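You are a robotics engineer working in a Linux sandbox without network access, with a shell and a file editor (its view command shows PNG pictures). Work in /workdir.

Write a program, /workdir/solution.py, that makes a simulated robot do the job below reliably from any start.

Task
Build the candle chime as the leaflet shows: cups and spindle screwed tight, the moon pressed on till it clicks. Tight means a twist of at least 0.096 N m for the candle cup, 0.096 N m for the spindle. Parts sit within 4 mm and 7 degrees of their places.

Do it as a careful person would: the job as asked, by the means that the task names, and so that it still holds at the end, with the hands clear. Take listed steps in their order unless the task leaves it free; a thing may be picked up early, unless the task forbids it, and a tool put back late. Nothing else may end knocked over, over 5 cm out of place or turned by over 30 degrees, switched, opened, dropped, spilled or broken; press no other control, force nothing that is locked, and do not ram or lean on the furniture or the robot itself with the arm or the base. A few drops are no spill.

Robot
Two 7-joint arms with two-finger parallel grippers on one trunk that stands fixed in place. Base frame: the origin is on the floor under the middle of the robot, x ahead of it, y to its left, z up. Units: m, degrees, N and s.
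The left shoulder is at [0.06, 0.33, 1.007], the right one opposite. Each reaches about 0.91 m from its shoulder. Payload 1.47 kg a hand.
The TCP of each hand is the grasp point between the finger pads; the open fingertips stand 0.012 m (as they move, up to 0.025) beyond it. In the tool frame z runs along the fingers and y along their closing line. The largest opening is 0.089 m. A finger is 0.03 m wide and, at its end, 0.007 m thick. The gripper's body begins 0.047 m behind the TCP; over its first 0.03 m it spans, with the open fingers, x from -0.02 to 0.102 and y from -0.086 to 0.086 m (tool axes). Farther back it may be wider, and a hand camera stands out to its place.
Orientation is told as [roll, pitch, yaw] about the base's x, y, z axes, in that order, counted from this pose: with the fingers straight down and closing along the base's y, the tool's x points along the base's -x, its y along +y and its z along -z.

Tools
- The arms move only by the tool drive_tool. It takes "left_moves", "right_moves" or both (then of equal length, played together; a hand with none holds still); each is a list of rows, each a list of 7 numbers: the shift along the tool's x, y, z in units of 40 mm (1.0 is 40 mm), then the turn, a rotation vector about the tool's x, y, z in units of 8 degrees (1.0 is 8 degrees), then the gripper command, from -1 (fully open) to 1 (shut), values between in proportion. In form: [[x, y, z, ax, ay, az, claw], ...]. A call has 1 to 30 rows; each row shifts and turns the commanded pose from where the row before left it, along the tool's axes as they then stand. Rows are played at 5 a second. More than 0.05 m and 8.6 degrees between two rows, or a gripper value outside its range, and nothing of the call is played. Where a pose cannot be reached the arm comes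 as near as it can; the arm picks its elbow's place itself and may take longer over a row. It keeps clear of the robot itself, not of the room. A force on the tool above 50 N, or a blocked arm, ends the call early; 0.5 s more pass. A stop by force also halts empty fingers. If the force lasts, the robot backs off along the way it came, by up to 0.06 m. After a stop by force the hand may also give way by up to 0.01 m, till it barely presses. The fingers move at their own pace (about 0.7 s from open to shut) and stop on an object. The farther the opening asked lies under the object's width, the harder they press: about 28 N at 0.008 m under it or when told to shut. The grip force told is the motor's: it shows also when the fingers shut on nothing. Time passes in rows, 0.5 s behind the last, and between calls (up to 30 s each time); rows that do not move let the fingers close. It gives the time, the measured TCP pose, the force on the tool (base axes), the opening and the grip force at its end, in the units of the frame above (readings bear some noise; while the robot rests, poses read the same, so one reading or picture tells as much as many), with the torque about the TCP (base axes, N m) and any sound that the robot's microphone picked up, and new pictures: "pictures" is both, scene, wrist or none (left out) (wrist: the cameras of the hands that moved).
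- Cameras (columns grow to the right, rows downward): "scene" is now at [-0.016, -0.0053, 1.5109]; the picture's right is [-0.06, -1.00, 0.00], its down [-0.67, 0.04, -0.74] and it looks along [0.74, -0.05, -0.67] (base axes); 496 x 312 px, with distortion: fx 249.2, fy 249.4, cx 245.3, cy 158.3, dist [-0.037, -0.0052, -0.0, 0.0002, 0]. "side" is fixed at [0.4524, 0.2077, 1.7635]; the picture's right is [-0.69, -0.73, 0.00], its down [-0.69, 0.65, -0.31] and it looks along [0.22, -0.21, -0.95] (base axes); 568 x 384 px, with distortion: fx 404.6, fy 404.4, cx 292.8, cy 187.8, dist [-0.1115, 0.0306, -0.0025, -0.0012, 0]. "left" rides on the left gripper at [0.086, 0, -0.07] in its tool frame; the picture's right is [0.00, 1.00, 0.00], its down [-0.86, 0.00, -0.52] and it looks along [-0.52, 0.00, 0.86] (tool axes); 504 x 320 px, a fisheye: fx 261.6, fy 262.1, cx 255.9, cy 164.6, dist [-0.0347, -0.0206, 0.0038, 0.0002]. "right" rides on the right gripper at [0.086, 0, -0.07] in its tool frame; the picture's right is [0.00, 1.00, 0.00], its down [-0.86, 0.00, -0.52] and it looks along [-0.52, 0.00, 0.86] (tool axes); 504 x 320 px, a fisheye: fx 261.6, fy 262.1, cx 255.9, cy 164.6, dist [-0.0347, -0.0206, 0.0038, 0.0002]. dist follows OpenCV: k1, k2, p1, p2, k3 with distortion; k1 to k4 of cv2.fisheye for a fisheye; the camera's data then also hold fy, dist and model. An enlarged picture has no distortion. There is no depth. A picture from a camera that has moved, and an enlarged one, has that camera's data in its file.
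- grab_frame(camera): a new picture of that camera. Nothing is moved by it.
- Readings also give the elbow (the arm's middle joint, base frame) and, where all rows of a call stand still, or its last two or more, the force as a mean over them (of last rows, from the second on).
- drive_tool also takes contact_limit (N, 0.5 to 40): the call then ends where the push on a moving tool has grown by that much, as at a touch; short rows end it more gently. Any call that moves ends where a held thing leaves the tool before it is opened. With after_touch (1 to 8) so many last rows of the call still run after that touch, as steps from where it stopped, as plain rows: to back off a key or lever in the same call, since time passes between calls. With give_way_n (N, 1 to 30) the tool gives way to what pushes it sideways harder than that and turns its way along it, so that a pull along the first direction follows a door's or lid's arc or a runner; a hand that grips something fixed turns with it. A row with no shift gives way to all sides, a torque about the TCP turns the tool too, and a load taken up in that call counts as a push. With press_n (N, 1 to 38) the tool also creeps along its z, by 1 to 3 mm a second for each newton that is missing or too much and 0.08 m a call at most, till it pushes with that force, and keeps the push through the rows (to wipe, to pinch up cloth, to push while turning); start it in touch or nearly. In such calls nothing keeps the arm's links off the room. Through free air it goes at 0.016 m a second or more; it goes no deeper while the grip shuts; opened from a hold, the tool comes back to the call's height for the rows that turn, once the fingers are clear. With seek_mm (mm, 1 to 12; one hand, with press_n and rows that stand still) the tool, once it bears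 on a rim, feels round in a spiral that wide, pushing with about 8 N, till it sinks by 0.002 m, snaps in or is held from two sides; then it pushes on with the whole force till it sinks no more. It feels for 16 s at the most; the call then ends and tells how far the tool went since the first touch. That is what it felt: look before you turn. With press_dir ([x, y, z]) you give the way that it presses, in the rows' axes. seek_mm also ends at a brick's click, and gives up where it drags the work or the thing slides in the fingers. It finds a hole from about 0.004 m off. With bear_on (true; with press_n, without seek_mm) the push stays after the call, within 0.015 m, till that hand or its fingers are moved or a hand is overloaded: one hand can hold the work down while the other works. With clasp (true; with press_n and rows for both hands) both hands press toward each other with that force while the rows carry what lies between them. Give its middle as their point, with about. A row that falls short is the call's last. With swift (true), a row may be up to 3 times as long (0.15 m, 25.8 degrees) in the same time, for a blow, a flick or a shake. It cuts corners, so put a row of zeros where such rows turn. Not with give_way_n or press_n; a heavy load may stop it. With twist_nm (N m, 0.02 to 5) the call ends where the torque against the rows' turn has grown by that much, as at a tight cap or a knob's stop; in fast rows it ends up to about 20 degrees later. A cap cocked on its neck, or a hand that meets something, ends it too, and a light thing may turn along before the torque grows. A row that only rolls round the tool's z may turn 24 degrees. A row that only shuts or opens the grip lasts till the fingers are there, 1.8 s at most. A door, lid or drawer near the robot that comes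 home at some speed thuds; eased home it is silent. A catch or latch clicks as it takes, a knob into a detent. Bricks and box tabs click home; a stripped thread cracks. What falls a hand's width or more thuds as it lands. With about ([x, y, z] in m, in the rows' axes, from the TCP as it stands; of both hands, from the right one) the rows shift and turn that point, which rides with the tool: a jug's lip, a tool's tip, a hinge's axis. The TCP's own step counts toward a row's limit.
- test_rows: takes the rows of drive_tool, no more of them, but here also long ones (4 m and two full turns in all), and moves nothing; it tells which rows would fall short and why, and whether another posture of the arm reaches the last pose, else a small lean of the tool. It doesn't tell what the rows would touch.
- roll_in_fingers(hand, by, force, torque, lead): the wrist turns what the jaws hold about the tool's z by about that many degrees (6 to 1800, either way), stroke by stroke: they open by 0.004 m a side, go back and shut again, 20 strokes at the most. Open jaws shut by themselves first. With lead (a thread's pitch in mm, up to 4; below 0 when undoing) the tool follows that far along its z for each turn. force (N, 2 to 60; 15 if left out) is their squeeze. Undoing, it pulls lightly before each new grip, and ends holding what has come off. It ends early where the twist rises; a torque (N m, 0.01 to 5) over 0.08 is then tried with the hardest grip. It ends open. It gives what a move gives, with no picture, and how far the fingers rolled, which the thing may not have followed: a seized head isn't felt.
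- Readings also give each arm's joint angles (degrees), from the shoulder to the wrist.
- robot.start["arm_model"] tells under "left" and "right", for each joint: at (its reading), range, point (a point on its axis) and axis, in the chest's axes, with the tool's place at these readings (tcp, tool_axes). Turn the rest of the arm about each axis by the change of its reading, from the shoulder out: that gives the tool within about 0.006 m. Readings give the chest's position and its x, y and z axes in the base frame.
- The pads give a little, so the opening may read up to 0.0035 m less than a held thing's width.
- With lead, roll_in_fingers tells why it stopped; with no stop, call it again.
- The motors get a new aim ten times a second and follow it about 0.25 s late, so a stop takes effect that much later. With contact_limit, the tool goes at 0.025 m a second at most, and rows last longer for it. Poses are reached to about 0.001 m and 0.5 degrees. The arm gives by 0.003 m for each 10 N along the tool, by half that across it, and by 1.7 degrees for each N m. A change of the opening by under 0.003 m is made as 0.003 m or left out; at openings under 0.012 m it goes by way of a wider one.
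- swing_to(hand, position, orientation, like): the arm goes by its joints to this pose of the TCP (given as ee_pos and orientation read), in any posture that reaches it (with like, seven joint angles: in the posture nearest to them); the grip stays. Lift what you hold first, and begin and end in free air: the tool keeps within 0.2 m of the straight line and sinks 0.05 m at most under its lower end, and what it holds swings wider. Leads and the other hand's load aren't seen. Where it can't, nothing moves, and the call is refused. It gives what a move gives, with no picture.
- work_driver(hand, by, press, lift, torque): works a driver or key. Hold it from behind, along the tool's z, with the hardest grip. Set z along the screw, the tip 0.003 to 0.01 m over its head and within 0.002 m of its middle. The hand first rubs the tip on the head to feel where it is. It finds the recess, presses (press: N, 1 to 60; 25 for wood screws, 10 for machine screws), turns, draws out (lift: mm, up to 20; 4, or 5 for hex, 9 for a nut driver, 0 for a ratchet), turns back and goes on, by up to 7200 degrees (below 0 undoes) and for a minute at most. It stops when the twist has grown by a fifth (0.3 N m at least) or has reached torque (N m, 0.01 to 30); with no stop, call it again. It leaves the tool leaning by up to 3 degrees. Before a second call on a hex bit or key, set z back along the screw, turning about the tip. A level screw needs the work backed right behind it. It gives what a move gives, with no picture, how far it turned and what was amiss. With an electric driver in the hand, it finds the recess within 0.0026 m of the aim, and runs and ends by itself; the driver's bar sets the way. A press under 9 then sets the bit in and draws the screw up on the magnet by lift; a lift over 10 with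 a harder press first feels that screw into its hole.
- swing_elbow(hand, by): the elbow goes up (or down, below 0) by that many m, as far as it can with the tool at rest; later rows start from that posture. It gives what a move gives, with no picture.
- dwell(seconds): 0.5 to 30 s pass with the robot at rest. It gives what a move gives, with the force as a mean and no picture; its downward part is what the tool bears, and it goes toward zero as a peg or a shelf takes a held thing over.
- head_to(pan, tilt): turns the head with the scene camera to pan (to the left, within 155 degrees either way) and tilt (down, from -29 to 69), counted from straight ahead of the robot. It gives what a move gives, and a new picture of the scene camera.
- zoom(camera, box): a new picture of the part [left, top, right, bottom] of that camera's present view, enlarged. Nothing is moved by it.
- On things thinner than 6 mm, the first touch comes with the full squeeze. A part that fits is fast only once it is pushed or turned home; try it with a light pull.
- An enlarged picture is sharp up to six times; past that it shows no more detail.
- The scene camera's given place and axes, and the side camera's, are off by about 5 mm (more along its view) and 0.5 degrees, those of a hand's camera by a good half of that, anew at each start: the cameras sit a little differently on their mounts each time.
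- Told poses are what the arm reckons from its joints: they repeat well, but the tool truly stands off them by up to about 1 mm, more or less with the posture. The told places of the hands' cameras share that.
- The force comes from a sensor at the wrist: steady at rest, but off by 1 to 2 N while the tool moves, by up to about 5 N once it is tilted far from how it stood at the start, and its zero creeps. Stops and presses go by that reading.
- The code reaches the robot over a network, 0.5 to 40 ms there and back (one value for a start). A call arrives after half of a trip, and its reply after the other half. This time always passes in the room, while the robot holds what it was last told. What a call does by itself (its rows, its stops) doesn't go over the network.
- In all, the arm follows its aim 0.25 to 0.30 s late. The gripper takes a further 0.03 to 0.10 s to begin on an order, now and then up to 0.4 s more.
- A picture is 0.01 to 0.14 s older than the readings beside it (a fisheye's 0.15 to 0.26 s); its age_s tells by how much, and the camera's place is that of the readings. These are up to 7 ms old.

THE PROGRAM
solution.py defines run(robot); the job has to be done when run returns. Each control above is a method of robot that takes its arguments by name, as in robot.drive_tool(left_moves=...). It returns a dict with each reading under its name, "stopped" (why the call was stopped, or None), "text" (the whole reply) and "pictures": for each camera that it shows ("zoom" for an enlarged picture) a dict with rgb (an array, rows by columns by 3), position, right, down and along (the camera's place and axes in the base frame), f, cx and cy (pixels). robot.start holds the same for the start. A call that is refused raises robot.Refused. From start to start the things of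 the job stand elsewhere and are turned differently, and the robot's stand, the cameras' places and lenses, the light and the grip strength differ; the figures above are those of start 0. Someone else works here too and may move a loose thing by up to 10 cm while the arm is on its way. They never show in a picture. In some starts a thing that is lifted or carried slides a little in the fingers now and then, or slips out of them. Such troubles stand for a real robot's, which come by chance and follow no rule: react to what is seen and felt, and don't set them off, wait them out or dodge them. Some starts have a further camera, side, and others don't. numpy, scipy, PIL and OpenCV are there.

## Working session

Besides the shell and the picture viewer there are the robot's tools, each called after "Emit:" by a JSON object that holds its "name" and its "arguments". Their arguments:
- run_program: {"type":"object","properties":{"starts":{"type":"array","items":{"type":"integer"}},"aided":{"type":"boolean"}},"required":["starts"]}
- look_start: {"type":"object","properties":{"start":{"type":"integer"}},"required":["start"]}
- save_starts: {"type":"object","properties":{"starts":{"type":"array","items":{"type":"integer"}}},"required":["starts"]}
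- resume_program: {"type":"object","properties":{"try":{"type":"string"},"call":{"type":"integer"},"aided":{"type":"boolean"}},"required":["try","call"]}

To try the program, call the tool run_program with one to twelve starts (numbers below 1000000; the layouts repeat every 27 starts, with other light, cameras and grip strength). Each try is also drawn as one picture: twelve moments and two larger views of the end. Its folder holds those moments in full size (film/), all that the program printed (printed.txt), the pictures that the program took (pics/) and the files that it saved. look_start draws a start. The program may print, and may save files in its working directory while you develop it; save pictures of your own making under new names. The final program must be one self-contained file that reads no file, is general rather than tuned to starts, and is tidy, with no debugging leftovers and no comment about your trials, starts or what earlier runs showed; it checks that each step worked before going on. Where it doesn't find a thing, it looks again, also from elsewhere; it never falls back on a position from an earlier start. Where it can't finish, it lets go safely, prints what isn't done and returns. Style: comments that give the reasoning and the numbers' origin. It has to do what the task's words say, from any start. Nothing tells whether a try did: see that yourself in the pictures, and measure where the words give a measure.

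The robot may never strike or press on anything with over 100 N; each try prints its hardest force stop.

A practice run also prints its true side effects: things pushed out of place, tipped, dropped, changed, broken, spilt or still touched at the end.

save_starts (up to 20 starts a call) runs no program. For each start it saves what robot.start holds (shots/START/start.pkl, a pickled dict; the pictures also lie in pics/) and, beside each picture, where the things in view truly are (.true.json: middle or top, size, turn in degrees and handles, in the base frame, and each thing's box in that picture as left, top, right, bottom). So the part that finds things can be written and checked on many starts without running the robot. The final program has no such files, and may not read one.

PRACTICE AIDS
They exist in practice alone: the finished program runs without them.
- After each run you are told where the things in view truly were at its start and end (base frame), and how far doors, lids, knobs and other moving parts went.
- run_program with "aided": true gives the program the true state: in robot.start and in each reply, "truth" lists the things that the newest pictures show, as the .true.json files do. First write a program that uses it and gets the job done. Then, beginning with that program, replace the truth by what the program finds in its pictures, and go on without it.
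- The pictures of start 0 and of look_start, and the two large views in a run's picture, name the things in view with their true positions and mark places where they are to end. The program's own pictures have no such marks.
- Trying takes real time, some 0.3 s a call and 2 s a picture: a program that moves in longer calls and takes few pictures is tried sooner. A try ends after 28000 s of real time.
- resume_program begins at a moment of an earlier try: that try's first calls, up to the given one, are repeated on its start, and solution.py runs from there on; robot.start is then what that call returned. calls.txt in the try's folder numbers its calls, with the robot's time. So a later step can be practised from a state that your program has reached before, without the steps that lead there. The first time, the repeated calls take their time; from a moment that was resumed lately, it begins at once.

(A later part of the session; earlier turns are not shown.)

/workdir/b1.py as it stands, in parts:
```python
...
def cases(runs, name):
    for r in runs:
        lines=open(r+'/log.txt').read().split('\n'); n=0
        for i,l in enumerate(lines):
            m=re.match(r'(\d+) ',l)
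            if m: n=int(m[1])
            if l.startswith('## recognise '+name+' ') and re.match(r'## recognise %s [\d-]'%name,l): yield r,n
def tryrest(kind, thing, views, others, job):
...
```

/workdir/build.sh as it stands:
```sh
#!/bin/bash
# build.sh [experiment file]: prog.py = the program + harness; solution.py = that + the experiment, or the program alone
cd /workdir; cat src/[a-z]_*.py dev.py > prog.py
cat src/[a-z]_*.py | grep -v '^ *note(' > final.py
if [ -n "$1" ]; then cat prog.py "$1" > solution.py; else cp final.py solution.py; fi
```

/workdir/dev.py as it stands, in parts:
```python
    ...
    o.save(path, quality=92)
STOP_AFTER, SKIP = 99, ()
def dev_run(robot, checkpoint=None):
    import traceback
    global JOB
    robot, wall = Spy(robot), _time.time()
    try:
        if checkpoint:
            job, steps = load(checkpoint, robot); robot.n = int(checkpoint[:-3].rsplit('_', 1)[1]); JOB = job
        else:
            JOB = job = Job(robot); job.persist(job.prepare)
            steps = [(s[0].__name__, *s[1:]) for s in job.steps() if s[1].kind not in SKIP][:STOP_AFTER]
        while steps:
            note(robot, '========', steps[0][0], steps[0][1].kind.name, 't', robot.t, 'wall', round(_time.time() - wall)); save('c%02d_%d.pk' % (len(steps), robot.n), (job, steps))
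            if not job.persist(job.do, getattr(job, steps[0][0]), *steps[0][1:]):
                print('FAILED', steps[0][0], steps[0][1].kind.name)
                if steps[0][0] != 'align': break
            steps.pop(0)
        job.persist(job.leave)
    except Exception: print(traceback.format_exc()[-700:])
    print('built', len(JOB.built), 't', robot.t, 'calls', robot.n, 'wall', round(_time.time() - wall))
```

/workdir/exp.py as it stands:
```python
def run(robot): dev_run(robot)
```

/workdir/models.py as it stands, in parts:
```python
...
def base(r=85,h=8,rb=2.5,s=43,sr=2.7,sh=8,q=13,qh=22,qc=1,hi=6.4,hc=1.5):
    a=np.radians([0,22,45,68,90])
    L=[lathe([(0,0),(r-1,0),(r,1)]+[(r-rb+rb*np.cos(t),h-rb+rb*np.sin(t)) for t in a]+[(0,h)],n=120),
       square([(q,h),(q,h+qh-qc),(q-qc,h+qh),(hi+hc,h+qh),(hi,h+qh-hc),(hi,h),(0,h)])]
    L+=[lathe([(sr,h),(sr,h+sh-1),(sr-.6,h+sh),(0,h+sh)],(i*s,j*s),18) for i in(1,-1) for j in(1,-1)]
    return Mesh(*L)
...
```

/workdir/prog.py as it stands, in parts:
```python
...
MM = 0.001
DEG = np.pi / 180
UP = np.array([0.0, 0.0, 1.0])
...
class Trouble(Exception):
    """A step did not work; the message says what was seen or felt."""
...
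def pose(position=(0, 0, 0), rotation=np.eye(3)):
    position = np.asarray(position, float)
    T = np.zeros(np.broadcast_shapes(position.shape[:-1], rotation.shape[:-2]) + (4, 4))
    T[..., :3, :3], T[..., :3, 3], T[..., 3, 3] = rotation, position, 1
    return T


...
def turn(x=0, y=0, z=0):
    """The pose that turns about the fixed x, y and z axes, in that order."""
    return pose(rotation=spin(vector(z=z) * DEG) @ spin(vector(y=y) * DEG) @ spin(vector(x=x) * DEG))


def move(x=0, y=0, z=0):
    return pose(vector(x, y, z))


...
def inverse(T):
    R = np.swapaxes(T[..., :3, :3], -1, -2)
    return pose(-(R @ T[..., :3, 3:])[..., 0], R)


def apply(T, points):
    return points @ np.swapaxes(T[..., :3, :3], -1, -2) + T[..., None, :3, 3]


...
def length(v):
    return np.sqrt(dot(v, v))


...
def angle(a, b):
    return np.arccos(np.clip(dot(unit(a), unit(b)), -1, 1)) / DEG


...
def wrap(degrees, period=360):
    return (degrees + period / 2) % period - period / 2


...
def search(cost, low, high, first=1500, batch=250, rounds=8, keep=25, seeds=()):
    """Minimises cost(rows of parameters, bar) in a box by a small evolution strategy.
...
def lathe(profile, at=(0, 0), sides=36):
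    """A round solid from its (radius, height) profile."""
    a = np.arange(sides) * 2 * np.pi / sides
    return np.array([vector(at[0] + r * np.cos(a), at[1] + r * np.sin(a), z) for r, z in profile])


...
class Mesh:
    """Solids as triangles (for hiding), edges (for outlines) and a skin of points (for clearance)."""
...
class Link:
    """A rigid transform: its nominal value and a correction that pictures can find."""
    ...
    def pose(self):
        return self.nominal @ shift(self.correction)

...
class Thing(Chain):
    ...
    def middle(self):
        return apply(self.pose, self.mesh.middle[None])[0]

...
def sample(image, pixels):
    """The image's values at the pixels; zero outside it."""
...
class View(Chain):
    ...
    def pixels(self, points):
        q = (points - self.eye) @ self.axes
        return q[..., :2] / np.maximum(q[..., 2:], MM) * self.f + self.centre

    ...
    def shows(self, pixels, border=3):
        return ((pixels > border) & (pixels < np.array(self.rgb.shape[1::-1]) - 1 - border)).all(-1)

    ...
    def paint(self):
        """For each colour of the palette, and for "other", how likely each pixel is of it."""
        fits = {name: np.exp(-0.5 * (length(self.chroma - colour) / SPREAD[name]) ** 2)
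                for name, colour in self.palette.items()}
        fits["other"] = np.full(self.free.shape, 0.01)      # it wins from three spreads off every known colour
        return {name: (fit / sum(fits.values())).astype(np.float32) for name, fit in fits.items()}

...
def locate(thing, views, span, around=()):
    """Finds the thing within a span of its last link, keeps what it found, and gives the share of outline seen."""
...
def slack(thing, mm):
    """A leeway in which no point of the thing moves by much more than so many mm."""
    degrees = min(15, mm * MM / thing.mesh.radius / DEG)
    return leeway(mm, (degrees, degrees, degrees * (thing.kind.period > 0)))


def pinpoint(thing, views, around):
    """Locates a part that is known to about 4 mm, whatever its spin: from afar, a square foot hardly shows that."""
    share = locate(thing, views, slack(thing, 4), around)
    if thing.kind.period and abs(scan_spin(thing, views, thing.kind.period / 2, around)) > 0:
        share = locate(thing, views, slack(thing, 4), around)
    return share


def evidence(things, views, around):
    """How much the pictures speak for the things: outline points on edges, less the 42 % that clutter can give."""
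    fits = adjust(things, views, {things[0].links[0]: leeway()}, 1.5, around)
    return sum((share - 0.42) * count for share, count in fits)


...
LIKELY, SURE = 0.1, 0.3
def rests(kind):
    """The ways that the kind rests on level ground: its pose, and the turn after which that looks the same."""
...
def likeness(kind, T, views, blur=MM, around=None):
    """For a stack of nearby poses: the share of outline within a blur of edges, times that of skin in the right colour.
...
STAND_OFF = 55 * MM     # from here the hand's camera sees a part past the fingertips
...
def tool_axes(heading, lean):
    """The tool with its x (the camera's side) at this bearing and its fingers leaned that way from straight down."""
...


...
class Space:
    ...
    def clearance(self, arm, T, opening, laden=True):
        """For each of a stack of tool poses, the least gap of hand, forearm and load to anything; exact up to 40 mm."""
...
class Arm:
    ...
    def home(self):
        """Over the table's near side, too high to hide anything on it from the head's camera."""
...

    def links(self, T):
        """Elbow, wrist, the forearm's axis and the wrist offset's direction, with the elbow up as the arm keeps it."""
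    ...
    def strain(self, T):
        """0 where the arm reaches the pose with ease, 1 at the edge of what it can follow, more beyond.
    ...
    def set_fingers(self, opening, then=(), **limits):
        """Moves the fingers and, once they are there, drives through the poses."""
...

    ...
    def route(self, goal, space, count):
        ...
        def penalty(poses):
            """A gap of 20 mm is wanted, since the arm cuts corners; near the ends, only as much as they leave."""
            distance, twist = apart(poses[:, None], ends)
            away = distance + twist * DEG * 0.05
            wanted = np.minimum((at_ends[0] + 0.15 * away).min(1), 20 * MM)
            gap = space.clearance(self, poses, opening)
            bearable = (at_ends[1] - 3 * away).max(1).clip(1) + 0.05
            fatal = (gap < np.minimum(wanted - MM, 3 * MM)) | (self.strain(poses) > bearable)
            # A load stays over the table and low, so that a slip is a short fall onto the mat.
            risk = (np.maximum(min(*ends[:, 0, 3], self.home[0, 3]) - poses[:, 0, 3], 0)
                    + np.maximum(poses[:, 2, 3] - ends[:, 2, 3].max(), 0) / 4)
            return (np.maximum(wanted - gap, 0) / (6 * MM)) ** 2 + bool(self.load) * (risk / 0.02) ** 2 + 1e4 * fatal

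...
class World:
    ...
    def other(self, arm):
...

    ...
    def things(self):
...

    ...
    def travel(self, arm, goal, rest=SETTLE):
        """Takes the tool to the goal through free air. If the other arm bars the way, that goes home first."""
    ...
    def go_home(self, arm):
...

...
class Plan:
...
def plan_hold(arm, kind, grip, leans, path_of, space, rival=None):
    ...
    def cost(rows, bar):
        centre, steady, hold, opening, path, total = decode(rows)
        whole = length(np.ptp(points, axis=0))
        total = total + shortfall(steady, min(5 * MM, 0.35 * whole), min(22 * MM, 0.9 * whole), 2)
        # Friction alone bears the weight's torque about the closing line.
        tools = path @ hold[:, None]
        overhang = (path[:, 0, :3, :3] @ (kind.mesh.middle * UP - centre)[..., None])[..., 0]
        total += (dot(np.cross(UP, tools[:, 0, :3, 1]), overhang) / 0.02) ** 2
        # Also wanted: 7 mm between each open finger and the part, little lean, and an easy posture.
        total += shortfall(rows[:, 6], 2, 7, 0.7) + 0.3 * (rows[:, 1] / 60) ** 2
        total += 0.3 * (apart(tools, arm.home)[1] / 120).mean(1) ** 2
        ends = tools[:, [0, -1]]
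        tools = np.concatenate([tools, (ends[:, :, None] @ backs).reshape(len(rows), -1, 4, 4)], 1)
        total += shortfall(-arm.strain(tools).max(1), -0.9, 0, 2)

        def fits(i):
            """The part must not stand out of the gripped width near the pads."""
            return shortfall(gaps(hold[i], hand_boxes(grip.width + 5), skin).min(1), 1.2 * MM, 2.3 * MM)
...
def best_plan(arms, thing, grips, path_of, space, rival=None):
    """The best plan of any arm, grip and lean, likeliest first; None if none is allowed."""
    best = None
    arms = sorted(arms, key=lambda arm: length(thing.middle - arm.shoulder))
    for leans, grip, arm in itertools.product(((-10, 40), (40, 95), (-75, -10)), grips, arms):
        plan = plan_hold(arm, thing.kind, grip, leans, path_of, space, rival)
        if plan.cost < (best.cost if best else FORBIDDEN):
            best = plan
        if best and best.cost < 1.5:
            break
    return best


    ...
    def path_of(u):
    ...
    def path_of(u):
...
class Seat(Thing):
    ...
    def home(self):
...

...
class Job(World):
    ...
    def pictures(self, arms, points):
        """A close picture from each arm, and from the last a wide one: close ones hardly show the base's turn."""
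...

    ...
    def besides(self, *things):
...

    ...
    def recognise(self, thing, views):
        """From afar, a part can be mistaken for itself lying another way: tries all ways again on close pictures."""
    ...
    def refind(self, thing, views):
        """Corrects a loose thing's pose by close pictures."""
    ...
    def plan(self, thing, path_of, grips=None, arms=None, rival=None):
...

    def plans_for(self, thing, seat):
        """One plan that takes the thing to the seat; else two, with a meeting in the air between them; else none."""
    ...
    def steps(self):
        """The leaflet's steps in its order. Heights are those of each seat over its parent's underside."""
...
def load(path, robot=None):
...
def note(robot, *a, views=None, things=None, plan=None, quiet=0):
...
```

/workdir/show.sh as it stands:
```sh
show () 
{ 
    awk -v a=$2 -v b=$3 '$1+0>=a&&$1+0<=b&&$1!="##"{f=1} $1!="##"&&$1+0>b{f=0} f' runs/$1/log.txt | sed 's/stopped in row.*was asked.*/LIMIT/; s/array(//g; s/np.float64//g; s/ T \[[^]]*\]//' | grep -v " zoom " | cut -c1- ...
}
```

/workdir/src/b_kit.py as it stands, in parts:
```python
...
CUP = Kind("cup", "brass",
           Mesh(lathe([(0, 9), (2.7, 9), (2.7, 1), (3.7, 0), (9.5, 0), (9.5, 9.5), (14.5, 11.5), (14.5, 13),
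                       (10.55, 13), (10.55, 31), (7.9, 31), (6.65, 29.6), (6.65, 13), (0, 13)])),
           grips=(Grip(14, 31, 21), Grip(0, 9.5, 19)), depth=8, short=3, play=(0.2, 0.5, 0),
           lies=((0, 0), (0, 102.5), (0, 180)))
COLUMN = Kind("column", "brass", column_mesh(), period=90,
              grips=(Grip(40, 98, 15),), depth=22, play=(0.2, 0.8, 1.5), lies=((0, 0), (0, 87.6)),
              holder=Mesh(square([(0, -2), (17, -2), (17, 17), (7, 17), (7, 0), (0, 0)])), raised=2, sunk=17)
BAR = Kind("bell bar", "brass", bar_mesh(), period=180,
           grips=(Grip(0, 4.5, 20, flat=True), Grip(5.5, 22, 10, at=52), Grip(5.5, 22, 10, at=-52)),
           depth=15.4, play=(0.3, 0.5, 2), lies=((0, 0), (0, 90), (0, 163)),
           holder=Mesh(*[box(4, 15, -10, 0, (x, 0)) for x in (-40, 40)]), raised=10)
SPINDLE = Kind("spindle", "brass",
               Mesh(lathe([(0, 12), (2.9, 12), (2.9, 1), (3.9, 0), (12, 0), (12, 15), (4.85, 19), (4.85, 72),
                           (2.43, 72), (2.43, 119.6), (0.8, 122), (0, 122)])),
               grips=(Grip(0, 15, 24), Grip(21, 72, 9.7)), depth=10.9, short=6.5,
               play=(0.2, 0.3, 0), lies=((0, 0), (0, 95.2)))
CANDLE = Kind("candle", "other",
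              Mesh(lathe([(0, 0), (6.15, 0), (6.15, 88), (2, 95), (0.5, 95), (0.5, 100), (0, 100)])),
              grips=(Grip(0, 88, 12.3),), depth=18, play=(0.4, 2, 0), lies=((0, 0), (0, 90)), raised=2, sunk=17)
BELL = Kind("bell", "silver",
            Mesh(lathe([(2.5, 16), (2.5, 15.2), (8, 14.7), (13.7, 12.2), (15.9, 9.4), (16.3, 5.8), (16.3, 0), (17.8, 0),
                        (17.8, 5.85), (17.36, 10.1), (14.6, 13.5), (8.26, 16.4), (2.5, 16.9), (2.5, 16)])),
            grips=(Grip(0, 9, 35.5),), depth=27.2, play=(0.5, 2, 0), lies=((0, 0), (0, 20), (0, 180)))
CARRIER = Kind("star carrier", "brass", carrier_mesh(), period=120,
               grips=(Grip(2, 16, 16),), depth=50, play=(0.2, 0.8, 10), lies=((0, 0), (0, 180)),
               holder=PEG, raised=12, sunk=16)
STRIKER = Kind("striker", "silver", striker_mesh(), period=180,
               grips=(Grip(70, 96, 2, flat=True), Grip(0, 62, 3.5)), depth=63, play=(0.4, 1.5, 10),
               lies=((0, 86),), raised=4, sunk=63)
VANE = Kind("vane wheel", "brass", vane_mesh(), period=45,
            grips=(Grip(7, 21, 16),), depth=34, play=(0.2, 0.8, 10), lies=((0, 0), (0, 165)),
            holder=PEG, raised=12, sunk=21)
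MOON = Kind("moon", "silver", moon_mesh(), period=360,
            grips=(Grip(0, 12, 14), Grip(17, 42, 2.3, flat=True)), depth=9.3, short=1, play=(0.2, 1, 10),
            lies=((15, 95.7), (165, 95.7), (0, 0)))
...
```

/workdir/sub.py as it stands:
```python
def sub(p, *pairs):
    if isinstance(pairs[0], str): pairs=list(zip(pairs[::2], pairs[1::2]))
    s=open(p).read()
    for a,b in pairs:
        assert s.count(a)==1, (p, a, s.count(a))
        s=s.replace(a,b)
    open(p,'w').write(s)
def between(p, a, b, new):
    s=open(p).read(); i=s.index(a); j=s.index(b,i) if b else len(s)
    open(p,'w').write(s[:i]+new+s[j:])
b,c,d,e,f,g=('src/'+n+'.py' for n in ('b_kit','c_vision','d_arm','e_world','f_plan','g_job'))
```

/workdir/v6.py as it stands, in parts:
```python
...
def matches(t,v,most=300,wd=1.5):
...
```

View /workdir/o.png

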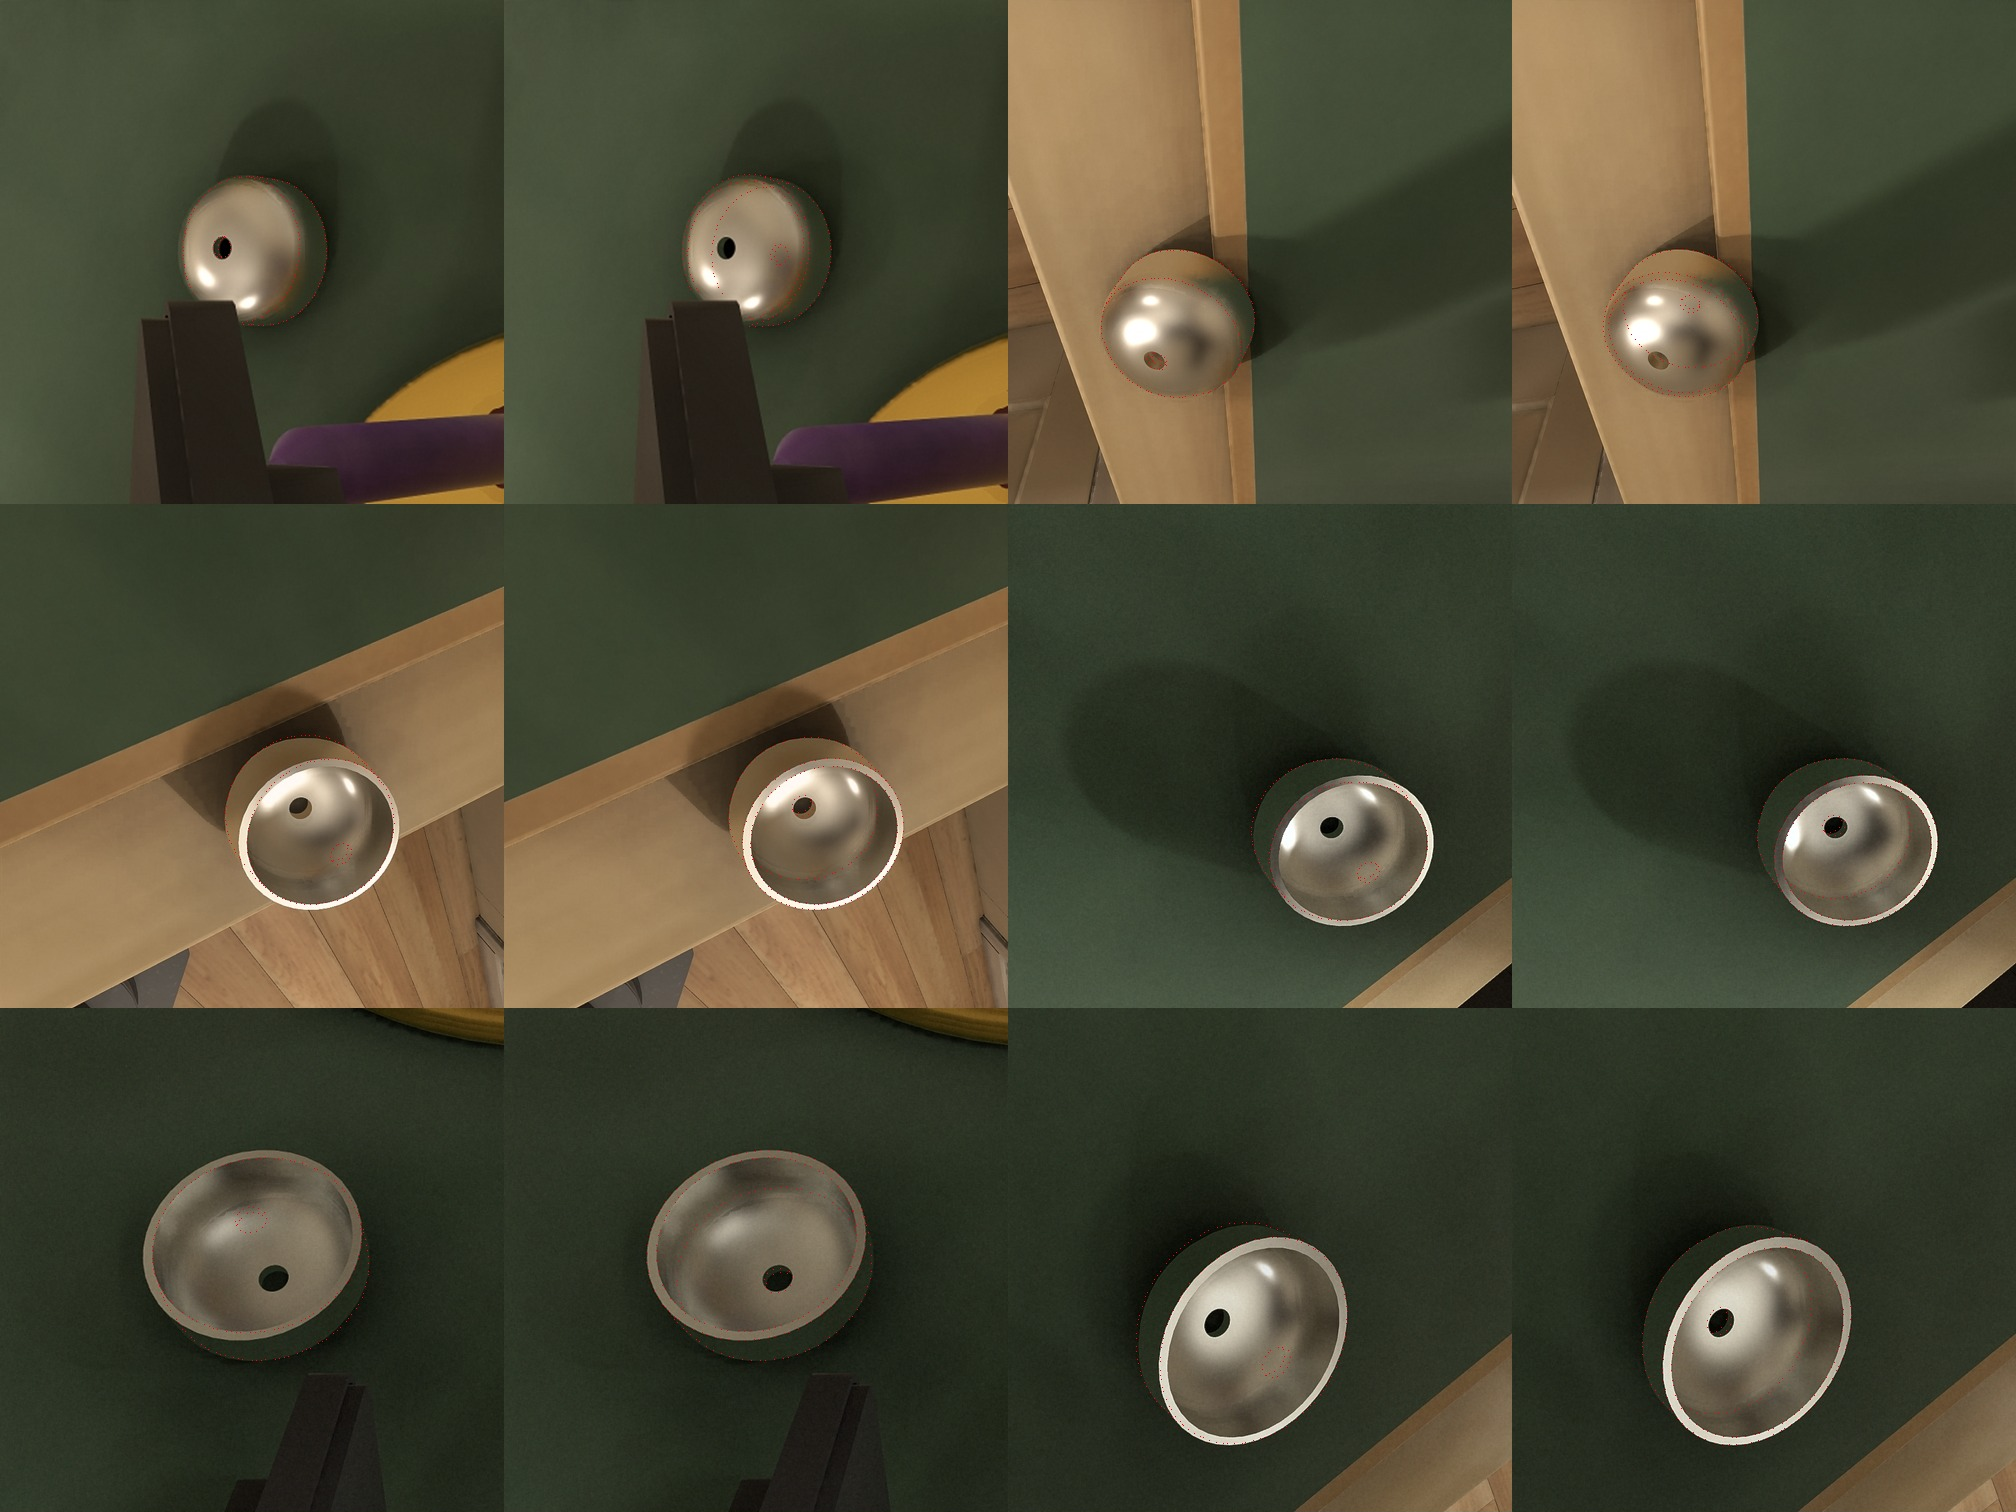

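```bash
cd /workdir; python3 - <<'E'
from sub import *
sub(b, '''            Mesh(lathe([(2.5, 16), (2.5, 15.2), (8, 14.7), (13.7, 12.2), (15.9, 9.4), (16.3, 5.8), (16.3, 0), (17.8, 0),
                        (17.8, 5.85), (17.36, 10.1), (14.6, 13.5), (8.26, 16.4), (2.5, 16.9), (2.5, 16)])),
''','''            Mesh(lathe([(2.5, 16), (2.5, 15.3), (8, 14.8), (13.4, 12.4), (15, 10.9), (16, 8.9), (16.3, 5.8), (16.3, 0),
                        (17.8, 0), (17.8, 5.85), (17.45, 9.3), (16.25, 11.7), (14.4, 13.6), (8.26, 16.4), (2.5, 16.9),
                        (2.5, 16)])),
''')
E
./build.sh exp.py; python3 b1.py BELL runs/030_start35 runs/030_start34
cat > b2.py <<'E'
from b1 import *
import time
for kind in (CUP,BELL,MOON,BAR,SPINDLE,COLUMN,CARRIER,VANE,CANDLE,STRIKER):
    for r,n in cases(sys.argv[1:],kind.name):
        try: job,views,things=load(f'{r}/m{n:04d}.pk')
        except Exception as x: print(r,n,x); continue
        thing=things[0]; others=job.besides(thing); t=time.time()
        out=tryrest(kind,thing,views,others,job)
        print(kind.name[:6],r[5:],n,'kept tilt %3.0f ev %3.0f ||'%(angle(thing.pose[:3,2],UP),evidence([thing],views,others)),' | '.join('-' if o is None else 'off %3.0f sh %.2f ev %3.0f'%(angle(o[0].pose[:3,2],thing.pose[:3,2]),*o[3:]) for o in out),flush=True)
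E
export OMP_NUM_THREADS=1 OPENBLAS_NUM_THREADS=1; (timeout 550 python3 b2.py runs/030* runs/024* > b2a.txt 2>&1 &) ; timeout 550 python3 b2.py runs/027* runs/025* runs/023* > b2b.txt 2>&1; wc -l b2?.txt; tail -2 b2a.txt b2b.txt
```

```text
030_start35 671 tilt   2 like 0.34 0.25 share 0.81 ev   72 | tilt   2 like 0.39 0.29 share 0.81 ev   73 | tilt 178 like 0.35 0.19 share 0.55 ev   42
030_start35 699 tilt  13 like 0.21 0.11 share 0.47 ev   10 | tilt  19 like 0.27 0.21 share 0.74 ev   66 | tilt 165 like 0.25 0.11 share 0.41 ev   -4
030_start35 732 tilt   1 like 0.34 0.23 share 0.63 ev   43 | tilt  19 like 0.49 0.28 share 0.62 ev   39 | tilt 179 like 0.43 0.31 share 0.86 ev  158
030_start35 835 tilt  17 like 0.47 0.35 share 0.72 ev   59 | tilt  19 like 0.46 0.27 share 0.63 ev   41 | tilt 179 like 0.44 0.31 share 0.87 ev  161
030_start35 937 tilt  11 like 0.49 0.35 share 0.56 ev   29 | tilt  19 like 0.48 0.36 share 0.58 ev   32 | tilt 180 like 0.46 0.39 share 0.79 ev  133
030_start35 1039 tilt  17 like 0.48 0.32 share 0.68 ev   51 | tilt  19 like 0.47 0.24 share 0.58 ev   32 | tilt 179 like 0.45 0.41 share 0.86 ev  156
030_start34 649 tilt   3 like 0.35 0.23 share 0.71 ev   59 | tilt   3 like 0.36 0.24 share 0.71 ev   59 | tilt 174 like 0.37 0.17 share 0.45 ev   10
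030_start34 679 tilt  16 like 0.25 0.20 share 0.73 ev   61 | tilt  16 like 0.28 0.22 share 0.74 ev   61 | tilt 168 like 0.26 0.12 share 0.40 ev   -7
   85 b2a.txt
   96 b2b.txt
  181 totaltail: option used in invalid context -- 2
```

```bash
cd /workdir; pgrep -f b2.py; cat b2a.txt b2b.txt | python3 -c "
import sys,re
L=[l.rstrip() for l in sys.stdin]
n=0
for l in L:
    if '||' not in l: print(l); continue
    k=float(re.search(r'kept tilt +\d+ ev +(-?\d+)',l)[1])
    alt=[(float(a),float(e)) for a,e in re.findall(r'off +(\d+) sh \S+ ev +(-?\d+)',l)]
    wrong=max([e for a,e in alt if a>25],default=-99); same=max([e for a,e in alt if a<=25],default=-99)
    if wrong>0.6*k or same>1.3*k+5: print(l)
    else: n+=1
print(n,'clear')
"; cut -c1-6 b2a.txt b2b.txt | cut -d' ' -f1 | sort | uniq -c
```

```text
cup 024_start12 196 kept tilt   4 ev -129 || - | - | -
bell 030_start33 603 kept tilt   6 ev  50 || off   4 sh 0.77 ev  69 | off   4 sh 0.77 ev  71 | off 175 sh 0.46 ev  12
bell 030_start33 629 kept tilt   2 ev  43 || off   4 sh 0.75 ev  67 | off   4 sh 0.75 ev  67 | off 166 sh 0.35 ev -25
bell 030_start35 671 kept tilt   2 ev  68 || off   1 sh 0.81 ev  71 | off   1 sh 0.82 ev  72 | off 179 sh 0.55 ev  43
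bell 030_start35 732 kept tilt   5 ev  35 || off  15 sh 0.72 ev  59 | off  18 sh 0.62 ev  39 | off 175 sh 0.86 ev 158
bell 030_start35 835 kept tilt   4 ev  38 || off  17 sh 0.72 ev  59 | off  20 sh 0.64 ev  43 | off 176 sh 0.87 ev 161
bell 030_start35 937 kept tilt   5 ev  32 || off  13 sh 0.56 ev  29 | off  24 sh 0.55 ev  26 | off 175 sh 0.79 ev 133
bell 030_start35 1039 kept tilt   5 ev  28 || off  15 sh 0.68 ev  51 | off  15 sh 0.68 ev  51 | off 175 sh 0.86 ev 156
bell 030_start36 642 kept tilt   2 ev  71 || off   0 sh 0.79 ev  74 | off   0 sh 0.79 ev  75 | off 173 sh 0.55 ev  45
bell 024_start13 525 kept tilt   2 ev  36 || off   4 sh 0.74 ev  64 | off   4 sh 0.73 ev  63 | off 177 sh 0.38 ev -15
bell 024_start13 550 kept tilt   6 ev  52 || off   4 sh 0.82 ev  80 | off   4 sh 0.81 ev  80 | off 177 sh 0.48 ev  19
bell 024_start4 718 kept tilt   4 ev  20 || off   6 sh 0.74 ev  65 | off   6 sh 0.74 ev  65 | off 179 sh 0.34 ev -30
bell 024_start4 743 kept tilt   6 ev  21 || off   8 sh 0.72 ev  61 | off   6 sh 0.62 ev  42 | off 175 sh 0.43 ev   3
bell b 030_start33 353 kept tilt   1 ev 196 || off   0 sh 0.85 ev 196 | - | off 167 sh 0.90 ev 150
bell b 030_start34 387 kept tilt   2 ev 154 || off   0 sh 0.76 ev 153 | off  98 sh 0.46 ev  17 | off 168 sh 0.70 ev 121
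bell b 030_start35 412 kept tilt   1 ev 219 || off   0 sh 0.89 ev 220 | off  98 sh 0.52 ev  25 | off 170 sh 0.92 ev 185
bell b 024_start12 402 kept tilt   1 ev 171 || off   0 sh 0.85 ev 170 | off  93 sh 0.52 ev  29 | off 173 sh 0.90 ev 171
bell b 024_start13 315 kept tilt   2 ev 123 || off   0 sh 0.90 ev 125 | off 102 sh 0.62 ev  50 | off 163 sh 0.84 ev  83
bell b 024_start3 294 kept tilt   1 ev 200 || off   0 sh 0.88 ev 200 | - | off 172 sh 0.89 ev 184
cup 025_start4 227 kept tilt   2 ev -131 || - | - | -
bell 027_start29 601 kept tilt   8 ev  30 || off   7 sh 0.74 ev  66 | off   7 sh 0.74 ev  65 | off 177 sh 0.34 ev -27
bell 027_start32 584 kept tilt   5 ev  40 || off   3 sh 0.71 ev  59 | off   3 sh 0.71 ev  58 | off 179 sh 0.43 ev   3
bell 025_start12 588 kept tilt   7 ev  25 || off   8 sh 0.53 ev  22 | off   5 sh 0.64 ev  44 | off 171 sh 0.41 ev  -4
bell 025_start3 555 kept tilt   5 ev  49 || off   4 sh 0.80 ev  75 | off   4 sh 0.80 ev  76 | off 177 sh 0.49 ev  23
bell b 027_start27 332 kept tilt   0 ev 166 || off   0 sh 0.79 ev 168 | off  97 sh 0.59 ev  69 | off 161 sh 0.79 ev 140
bell b 027_start28 330 kept tilt   0 ev 158 || off   1 sh 0.77 ev 157 | off  99 sh 0.53 ev  52 | off 163 sh 0.79 ev 151
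bell b 027_start29 342 kept tilt   1 ev 119 || off   1 sh 0.83 ev 119 | off  91 sh 0.48 ev  21 | off 165 sh 0.89 ev 103
bell b 027_start32 335 kept tilt   1 ev 196 || off   0 sh 0.84 ev 195 | off 100 sh 0.46 ev  12 | off 164 sh 0.92 ev 154
bell b 025_start12 329 kept tilt   0 ev 168 || off   0 sh 0.82 ev 167 | off  91 sh 0.58 ev  64 | off 172 sh 0.90 ev 179
bell b 025_start13 327 kept tilt   1 ev 198 || off   0 sh 0.87 ev 197 | off  91 sh 0.65 ev  33 | off 171 sh 0.88 ev 174
bell b 025_start3 319 kept tilt   1 ev 217 || off   0 sh 0.89 ev 216 | off  84 sh 0.58 ev  66 | off 167 sh 0.91 ev 194
bell b 025_start4 340 kept tilt   1 ev 182 || off   0 sh 0.85 ev 181 | off  92 sh 0.60 ev  71 | off 171 sh 0.88 ev 173
bell b 023_start0 76 kept tilt   2 ev  97 || off   0 sh 0.86 ev  96 | off  89 sh 0.54 ev  21 | off 167 sh 0.88 ev  95
bell b 023_start1 60 kept tilt   0 ev 187 || off   0 sh 0.85 ev 184 | off  95 sh 0.48 ev  12 | off 172 sh 0.88 ev 172
bell b 023_start2 163 kept tilt   0 ev 161 || off   0 sh 0.82 ev 160 | off  93 sh 0.64 ev  83 | off 172 sh 0.89 ev 165
bell b 023_start5 66 kept tilt   0 ev 164 || off   0 sh 0.86 ev 163 | off  95 sh 0.62 ev  31 | off 171 sh 0.87 ev 144
145 clear
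     57 bell
      5 candle
      1 column
     70 cup
     27 moon
     21 spindl
```

```bash
cd /workdir; python3 - <<'E'
from sub import *
between(c, 'def seek(kind', None, '''def matches(kind, rest, period, views, spots, around):
    """The few best fits of the kind, resting that way on one of the spots, to what is still unexplained."""
    # Only where the views show its colour round its middle is it worth trying each turn.
    middles = spots + (rest @ (0, 0, kind.mesh.middle[2], 1))[2] * UP
    tint = sum(sample(cv2.GaussianBlur(view.paint[kind.colour] * view.free, (0, 0), 5), view.pixels(middles))
               for view in views)
    tint /= sum(sample(view.free, view.pixels(middles)) for view in views) + 0.5
    some, found = spots[tint > max(0.12, np.sort(tint)[-1500:][0])], []
    # Within a tile the outline is much the same from spot to spot.
    tiles = np.floor(some[:, :2] / 0.08) @ (1, 100)
    yaws = np.arange(0, max(period, 1), min(20, 6 * MM / kind.mesh.radius / DEG))
    for tile in np.unique(tiles):
        poses = pose(some[tiles == tile]) @ turn(z=yaws[:, None]) @ rest
        watching = [view for view in views if view.shows(view.pixels(poses[0, 0, :3, 3]), -50)]
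        scores = np.array([likeness(kind, T, watching, 3 * MM) for T in poses])
        # Every turn that beats its neighbours stays in: by this quick guess, the part's mirror image may be ahead.
        peaks = scores.max(1)
        for k in np.flatnonzero((peaks >= np.roll(peaks, 1)) & (peaks >= np.roll(peaks, -1))):
            found.append((peaks[k], poses[k, scores[k].argmax()]))
    for _, T in sorted(found, key=lambda each: -each[0])[:6 if period else 4]:
        thing = Thing(kind, [Link(T)])
        locate(thing, views, slack(thing, 4), around)
        yield thing


def plausible(thing):
    """A match counts less upside down: that is rare, and it hides the part's features, so it fits too easily."""
    return 0.8 if thing.pose[2, 2] < -0.8 else 1


def seek(kind, views, spots, around, refuted=()):
    """The likeliest thing of this kind on the spots that is still unexplained; None if none is likely.

    A match counts less where a closer look has refuted one before. Once one is sure, no other rest is tried.
    """
    best, most = None, LIKELY
    for rest, period in rests(kind):
        for thing in matches(kind, rest, period, views, spots, around):
            score = likeness(kind, thing.pose[None], views, around=around)[0] * plausible(thing)
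            score *= 0.7 ** sum(other.kind is kind and length(other.middle - thing.middle) < 0.01 for other in refuted)
            if score > most:
                best, most = thing, score
        if most > SURE:
            break
    return best
''')
between(g, '    def recognise(self', '    def refind(self', '''    def recognise(self, thing, views):
        """From afar, a part can be mistaken for itself lying another way: tries all ways again on close pictures."""
        def weight(each):
            return evidence([each], views, others) * plausible(each)

        others, spots = self.besides(thing), self.spots(0.003)
        spots = spots[length((spots - thing.middle)[:, :2]) < 0.025]
        pinpoint(thing, views, others)
        rivals = [rival for way in rests(thing.kind) for rival in matches(thing.kind, *way, views, spots, others)]
        rival = max(rivals, key=weight, default=thing)
        note(self.robot, 'recognise', thing.kind.name, round(weight(thing)), thing.pose[:3, 2], round(weight(rival)), rival.pose[:3, 2])
        # A true fit weighs 50 to 200.
        if weight(rival) > 1.2 * max(weight(thing), 20):
            thing.links = rival.links
        self.refind(thing, views)

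''')
E
./build.sh exp.py; cat > b3.py <<'E'
from b1 import *
import time, prog
r,n=sys.argv[1],int(sys.argv[2])
job,views,things=load(f'{r}/m{n:04d}.pk'); thing=things[0]; prog.JOB=job
ck=sorted(glob.glob(r+'/c*_*.pk'),key=lambda p:int(p.rsplit('_',1)[1][:-3])); ck=[p for p in ck if int(p.rsplit('_',1)[1][:-3])<=n][-1]
seat=load(ck)[1][0][1]
t=time.time(); job.recognise(thing,views); print(time.time()-t)
plans=job.plans_for(thing,seat); print(len(plans),time.time()-t)
E
for n in 732 835 937; do python3 b3.py runs/030_start35 $n; done
```

```text
## recognise bell 42 [-0.02 -0.03  1.  ] 127 [ 0.01  0.01 -1.  ]
## refind bell 0.86 [ 516.75 -427.13  749.7 ] tilt 179.4 yaw 0
0.8259720802307129
## plan bell
## plan bell
## plan bell
0 23.41365098953247
## recognise bell 47 [-0.05 -0.01  1.  ] 129 [ 0.01  0.   -1.  ]
## refind bell 0.87 [597.34  70.13 759.38] tilt 179.2 yaw 0
0.9431631565093994
## plan bell
## plan bell
## plan bell
0 21.17622685432434
## recognise bell 35 [0.02 0.08 1.  ] 57 [ 0.07 -0.04 -1.  ]
## refind bell 0.79 [669.4    6.74 759.07] tilt 179.5 yaw 0
0.8943741321563721
## plan bell
## plan bell
## plan bell
0 22.42790389060974
```

```bash
cd /workdir; python3 - <<'E'
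from sub import *
sub(f, '''    best = None
    arms = sorted(arms, key=lambda arm: length(thing.middle - arm.shoulder))
    for leans, grip, arm in itertools.product(((-10, 40), (40, 95), (-75, -10)), grips, arms):
''','''    best, arms = None, sorted(arms, key=lambda arm: length(thing.middle - arm.shoulder))
    # Leans count from the part's own top, so one that lies upside down is reached half a turn further round.
    start = path_of(np.zeros((1, 3)))[0][0, 0]
    ranges = np.array(((-10, 40), (40, 95), (-75, -10))) + 180 * (start[2, 2] < -0.5)
    for leans, grip, arm in itertools.product(ranges, grips, arms):
''', '''0.3 * (rows[:, 1] / 60) ** 2''', '''0.3 * (wrap(rows[:, 1], 180) / 60) ** 2''')
E
./build.sh exp.py; for n in 732 835 937; do python3 b3.py runs/030_start35 $n; done
```

```text
## recognise bell 42 [-0.02 -0.03  1.  ] 127 [ 0.01  0.01 -1.  ]
## refind bell 0.86 [ 516.75 -427.13  749.7 ] tilt 179.4 yaw 0
0.7575058937072754
## plan bell
## plan bell right w 35.5 cost 0.0 lean 174 head [-0. -0.] centre [0. 0. 4.] op 52
## plan bell left w 35.5 cost 0.8 lean 36 head [-67. -67.] centre [0.  0.  5.7] op 49
2 17.68639826774597
## recognise bell 47 [-0.05 -0.01  1.  ] 129 [ 0.01  0.   -1.  ]
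## refind bell 0.87 [597.34  70.13 759.38] tilt 179.2 yaw 0
0.8491594791412354
## plan bell
## plan bell left w 35.5 cost 0.0 lean 180 head [-0. -0.] centre [0.  0.  4.6] op 51
## plan bell right w 35.5 cost 3.3 lean -45 head [132. 132.] centre [0.  0.  6.8] op 51
2 24.196236610412598
## recognise bell 35 [0.02 0.08 1.  ] 57 [ 0.07 -0.04 -1.  ]
## refind bell 0.79 [669.4    6.74 759.07] tilt 179.5 yaw 0
0.9348318576812744
## plan bell
## plan bell left w 35.5 cost 0.0 lean -174 head [0. 0.] centre [0.  0.  4.5] op 51
## plan bell right w 35.5 cost 2.8 lean 46 head [-39. -39.] centre [0.  0.  7.1] op 46
2 24.721853733062744
```

```bash
cd /workdir; python3 - <<'E'
from sub import *
sub(d, '''            # A load stays over the table and low, so that a slip is a short fall onto the mat.
            risk = (np.maximum(min(*ends[:, 0, 3], self.home[0, 3]) - poses[:, 0, 3], 0)
                    + np.maximum(poses[:, 2, 3] - ends[:, 2, 3].max(), 0) / 4)
''','''            # A load stays over the table and low, above all near the edge, so that a slip is a short fall onto the mat.
            (x, _, z), (end_x, _, end_z), near_side = poses[:, :3, 3].T, ends[:, :3, 3].T, self.home[0, 3]
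            risk = np.maximum([min(*end_x, near_side) - x, (z - end_z.max()) / 4,
                               (np.minimum(z - end_z.min() - 0.06, 0.06) + near_side - x) / 4], 0).sum(0)
''')
sub('dev.py', '''                if steps[0][0] != 'align': break
            steps.pop(0)
''','''                if steps[0][0] != 'align' and not GO_ON: break
                if steps[0][0] == 'fit': steps[1:] = [s for s in steps[1:] if steps[0][1].links[-1] not in s[1].links]
            steps.pop(0)
''', "STOP_AFTER, SKIP = 99, ()", "STOP_AFTER, SKIP, GO_ON = 99, (), False")
E
cat > exp_drop.py <<'E'
GO_ON = True
_insert = Job.insert
def _drop_insert(self, plan, seat):
    """Lets the part fall once, at a random tilt, before the real insertion."""
    rng = np.random.default_rng(int(abs(self.robot.start['left_ee_pos'][0] * 1e4 + self.robot.n)))
    chance = {CUP: .5, CANDLE: .4, STRIKER: .5}.get(seat.kind, 1)
    if seat.tried or rng.random() > chance: return _insert(self, plan, seat)
    arm = plan.arm; seat.tried = True
    self.go_home(self.other(arm))
    space = self.space([arm.aim[:3, 3]], arm); N = 3000
    big = seat.kind in (CARRIER, VANE)
    T = tool_axes(rng.uniform(-100, 100, N), rng.uniform(-20, 70, N)) @ turn(x=rng.uniform(-50, 50, N))
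    p = arm.aim[:3, 3] + rng.normal(0, (0.04, 0.07, 0), (N, 3)); p[:, 2] = self.table + rng.uniform(0.05, 0.2, N)
    T = pose(p) @ T
    part = T @ arm.in_hand; mid = apply(part, seat.kind.mesh.middle[None])[:, 0]
    tilt = angle(part[:, :3, 2], UP); local = apply(inverse(self.tray.pose), mid)
    ok = (arm.strain(T) < 0.7) & (abs(local[:, 0]) < 0.09) & (abs(local[:, 1]) < 0.31) & (length(mid[:, :2] - self.base.pose[:2, 3]) > 0.1) & (tilt < (35 if big else 180)) & (tilt > (0 if big else 25))
    T, mid, tilt = T[ok][:300], mid[ok][:300], tilt[ok][:300]
    ok = (space.clearance(arm, T, 60) > 0.02) & (space.clearance(arm, T @ move(z=-STAND_OFF), 60) > 0.02)
    if not ok.any(): return _insert(self, plan, seat)
    k = np.flatnonzero(ok); k = k[:4][mid[k[:4], 2].argmin()]
    self.travel(arm, T[k], rest=0)
    arm.load = None; arm.set_fingers(min(60, plan.opening + 10), rest=5)
    raise Trouble(f"DROP {seat.kind.name} at {(mid[k] / MM).round()} tilt {tilt[k]:.0f}")
Job.insert = _drop_insert
def run(robot): dev_run(robot)
E
awk 'length>120 && !/^ *note\(/ {print FILENAME": "FNR}' src/*.py; ./build.sh exp_drop.py; python3 -c "import solution"; . ./show.sh; for s in 33 34 36; do grep -h "confirm\|## align\|straighten\|no way\|nudge\|stall" runs/030_start$s/log.txt | cut -c3-30 | tr '\n' ';'; echo; grep -c swing_elbow runs/030_start$s/log.txt; done
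```

```text
 stall 5.3 [-0.21  0.72 -0.1; confirm 0.3; confirm 0.13; stall 6.3 [ 0.13 -0.23 -0.0; confirm 0.171; stall 6.2 [-0.01  0.16 -0.0; confirm 0.305; confirm 0.088; confirm 0.176; no way left 60 None; stall 11.4 [0.37 0.66 0.19]; align 1 54.6; align 2 54.1; align 1 0.6; align 1 1.0; align 1 3.1; align 1 2.5; align 1 -1.0; align 1 57.8; align 2 57.9; align 1 2.9; align 1 0.5; align 1 0.9; align 1 2.2; align 1 1.4; align 1 -2.0; ======== straighten moon t ; straighten [ 1.02 -0.9  -0.;
16
 confirm 0.153; confirm 0.212; confirm 0.136; confirm 0.193; confirm 0.094; confirm 0.201; no way left 60 None; stall 16.1 [-0.15  0.39  0.; stall 14.6 [-0.35  1.22  0.; stall 10.9 [-0.17  2.4  -0.; stall 10.4 [-1.03  3.13  0.; no way left 60 None; no way left 120 None; align 1 55.5; align 2 54.9; align 1 -0.6; align 1 0.4; align 1 0.7; align 1 0.4; no way left 60 None; align 1 0.4; align 1 57.7; align 2 57.4; align 1 3.0; align 1 0.0; align 1 -5.3; align 1 1.1; align 1 0.9; align 1 1.5; ======== straighten moon t ; straighten [ 1.19  0.29 -0.;
16
 confirm 0.142; confirm 0.234; confirm 0.168; confirm 0.16; stall 19.3 [0.2  0.21 0.15]; confirm 0.071; confirm 0.097; confirm 0.19; no way right 60 None; no way right 120 None; align 1 54.6; align 2 54.6; align 1 9.3; align 2 9.3; align 1 17.4; align 2 17.2; align 1 -0.6; align 1 -8.3; align 2 -6.8; align 1 0.9; align 1 -3.1; align 1 -7.1; align 2 -7.4; align 1 0.7; align 1 0.1; align 1 91.4; align 2 91.7; align 1 0.2; align 1 1.5; align 1 0.8; align 1 -1.9; align 1 -0.3; align 1 -0.4; ======== straighten moon t ; straighten [ 0.74  0.17 -0.;
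15
```

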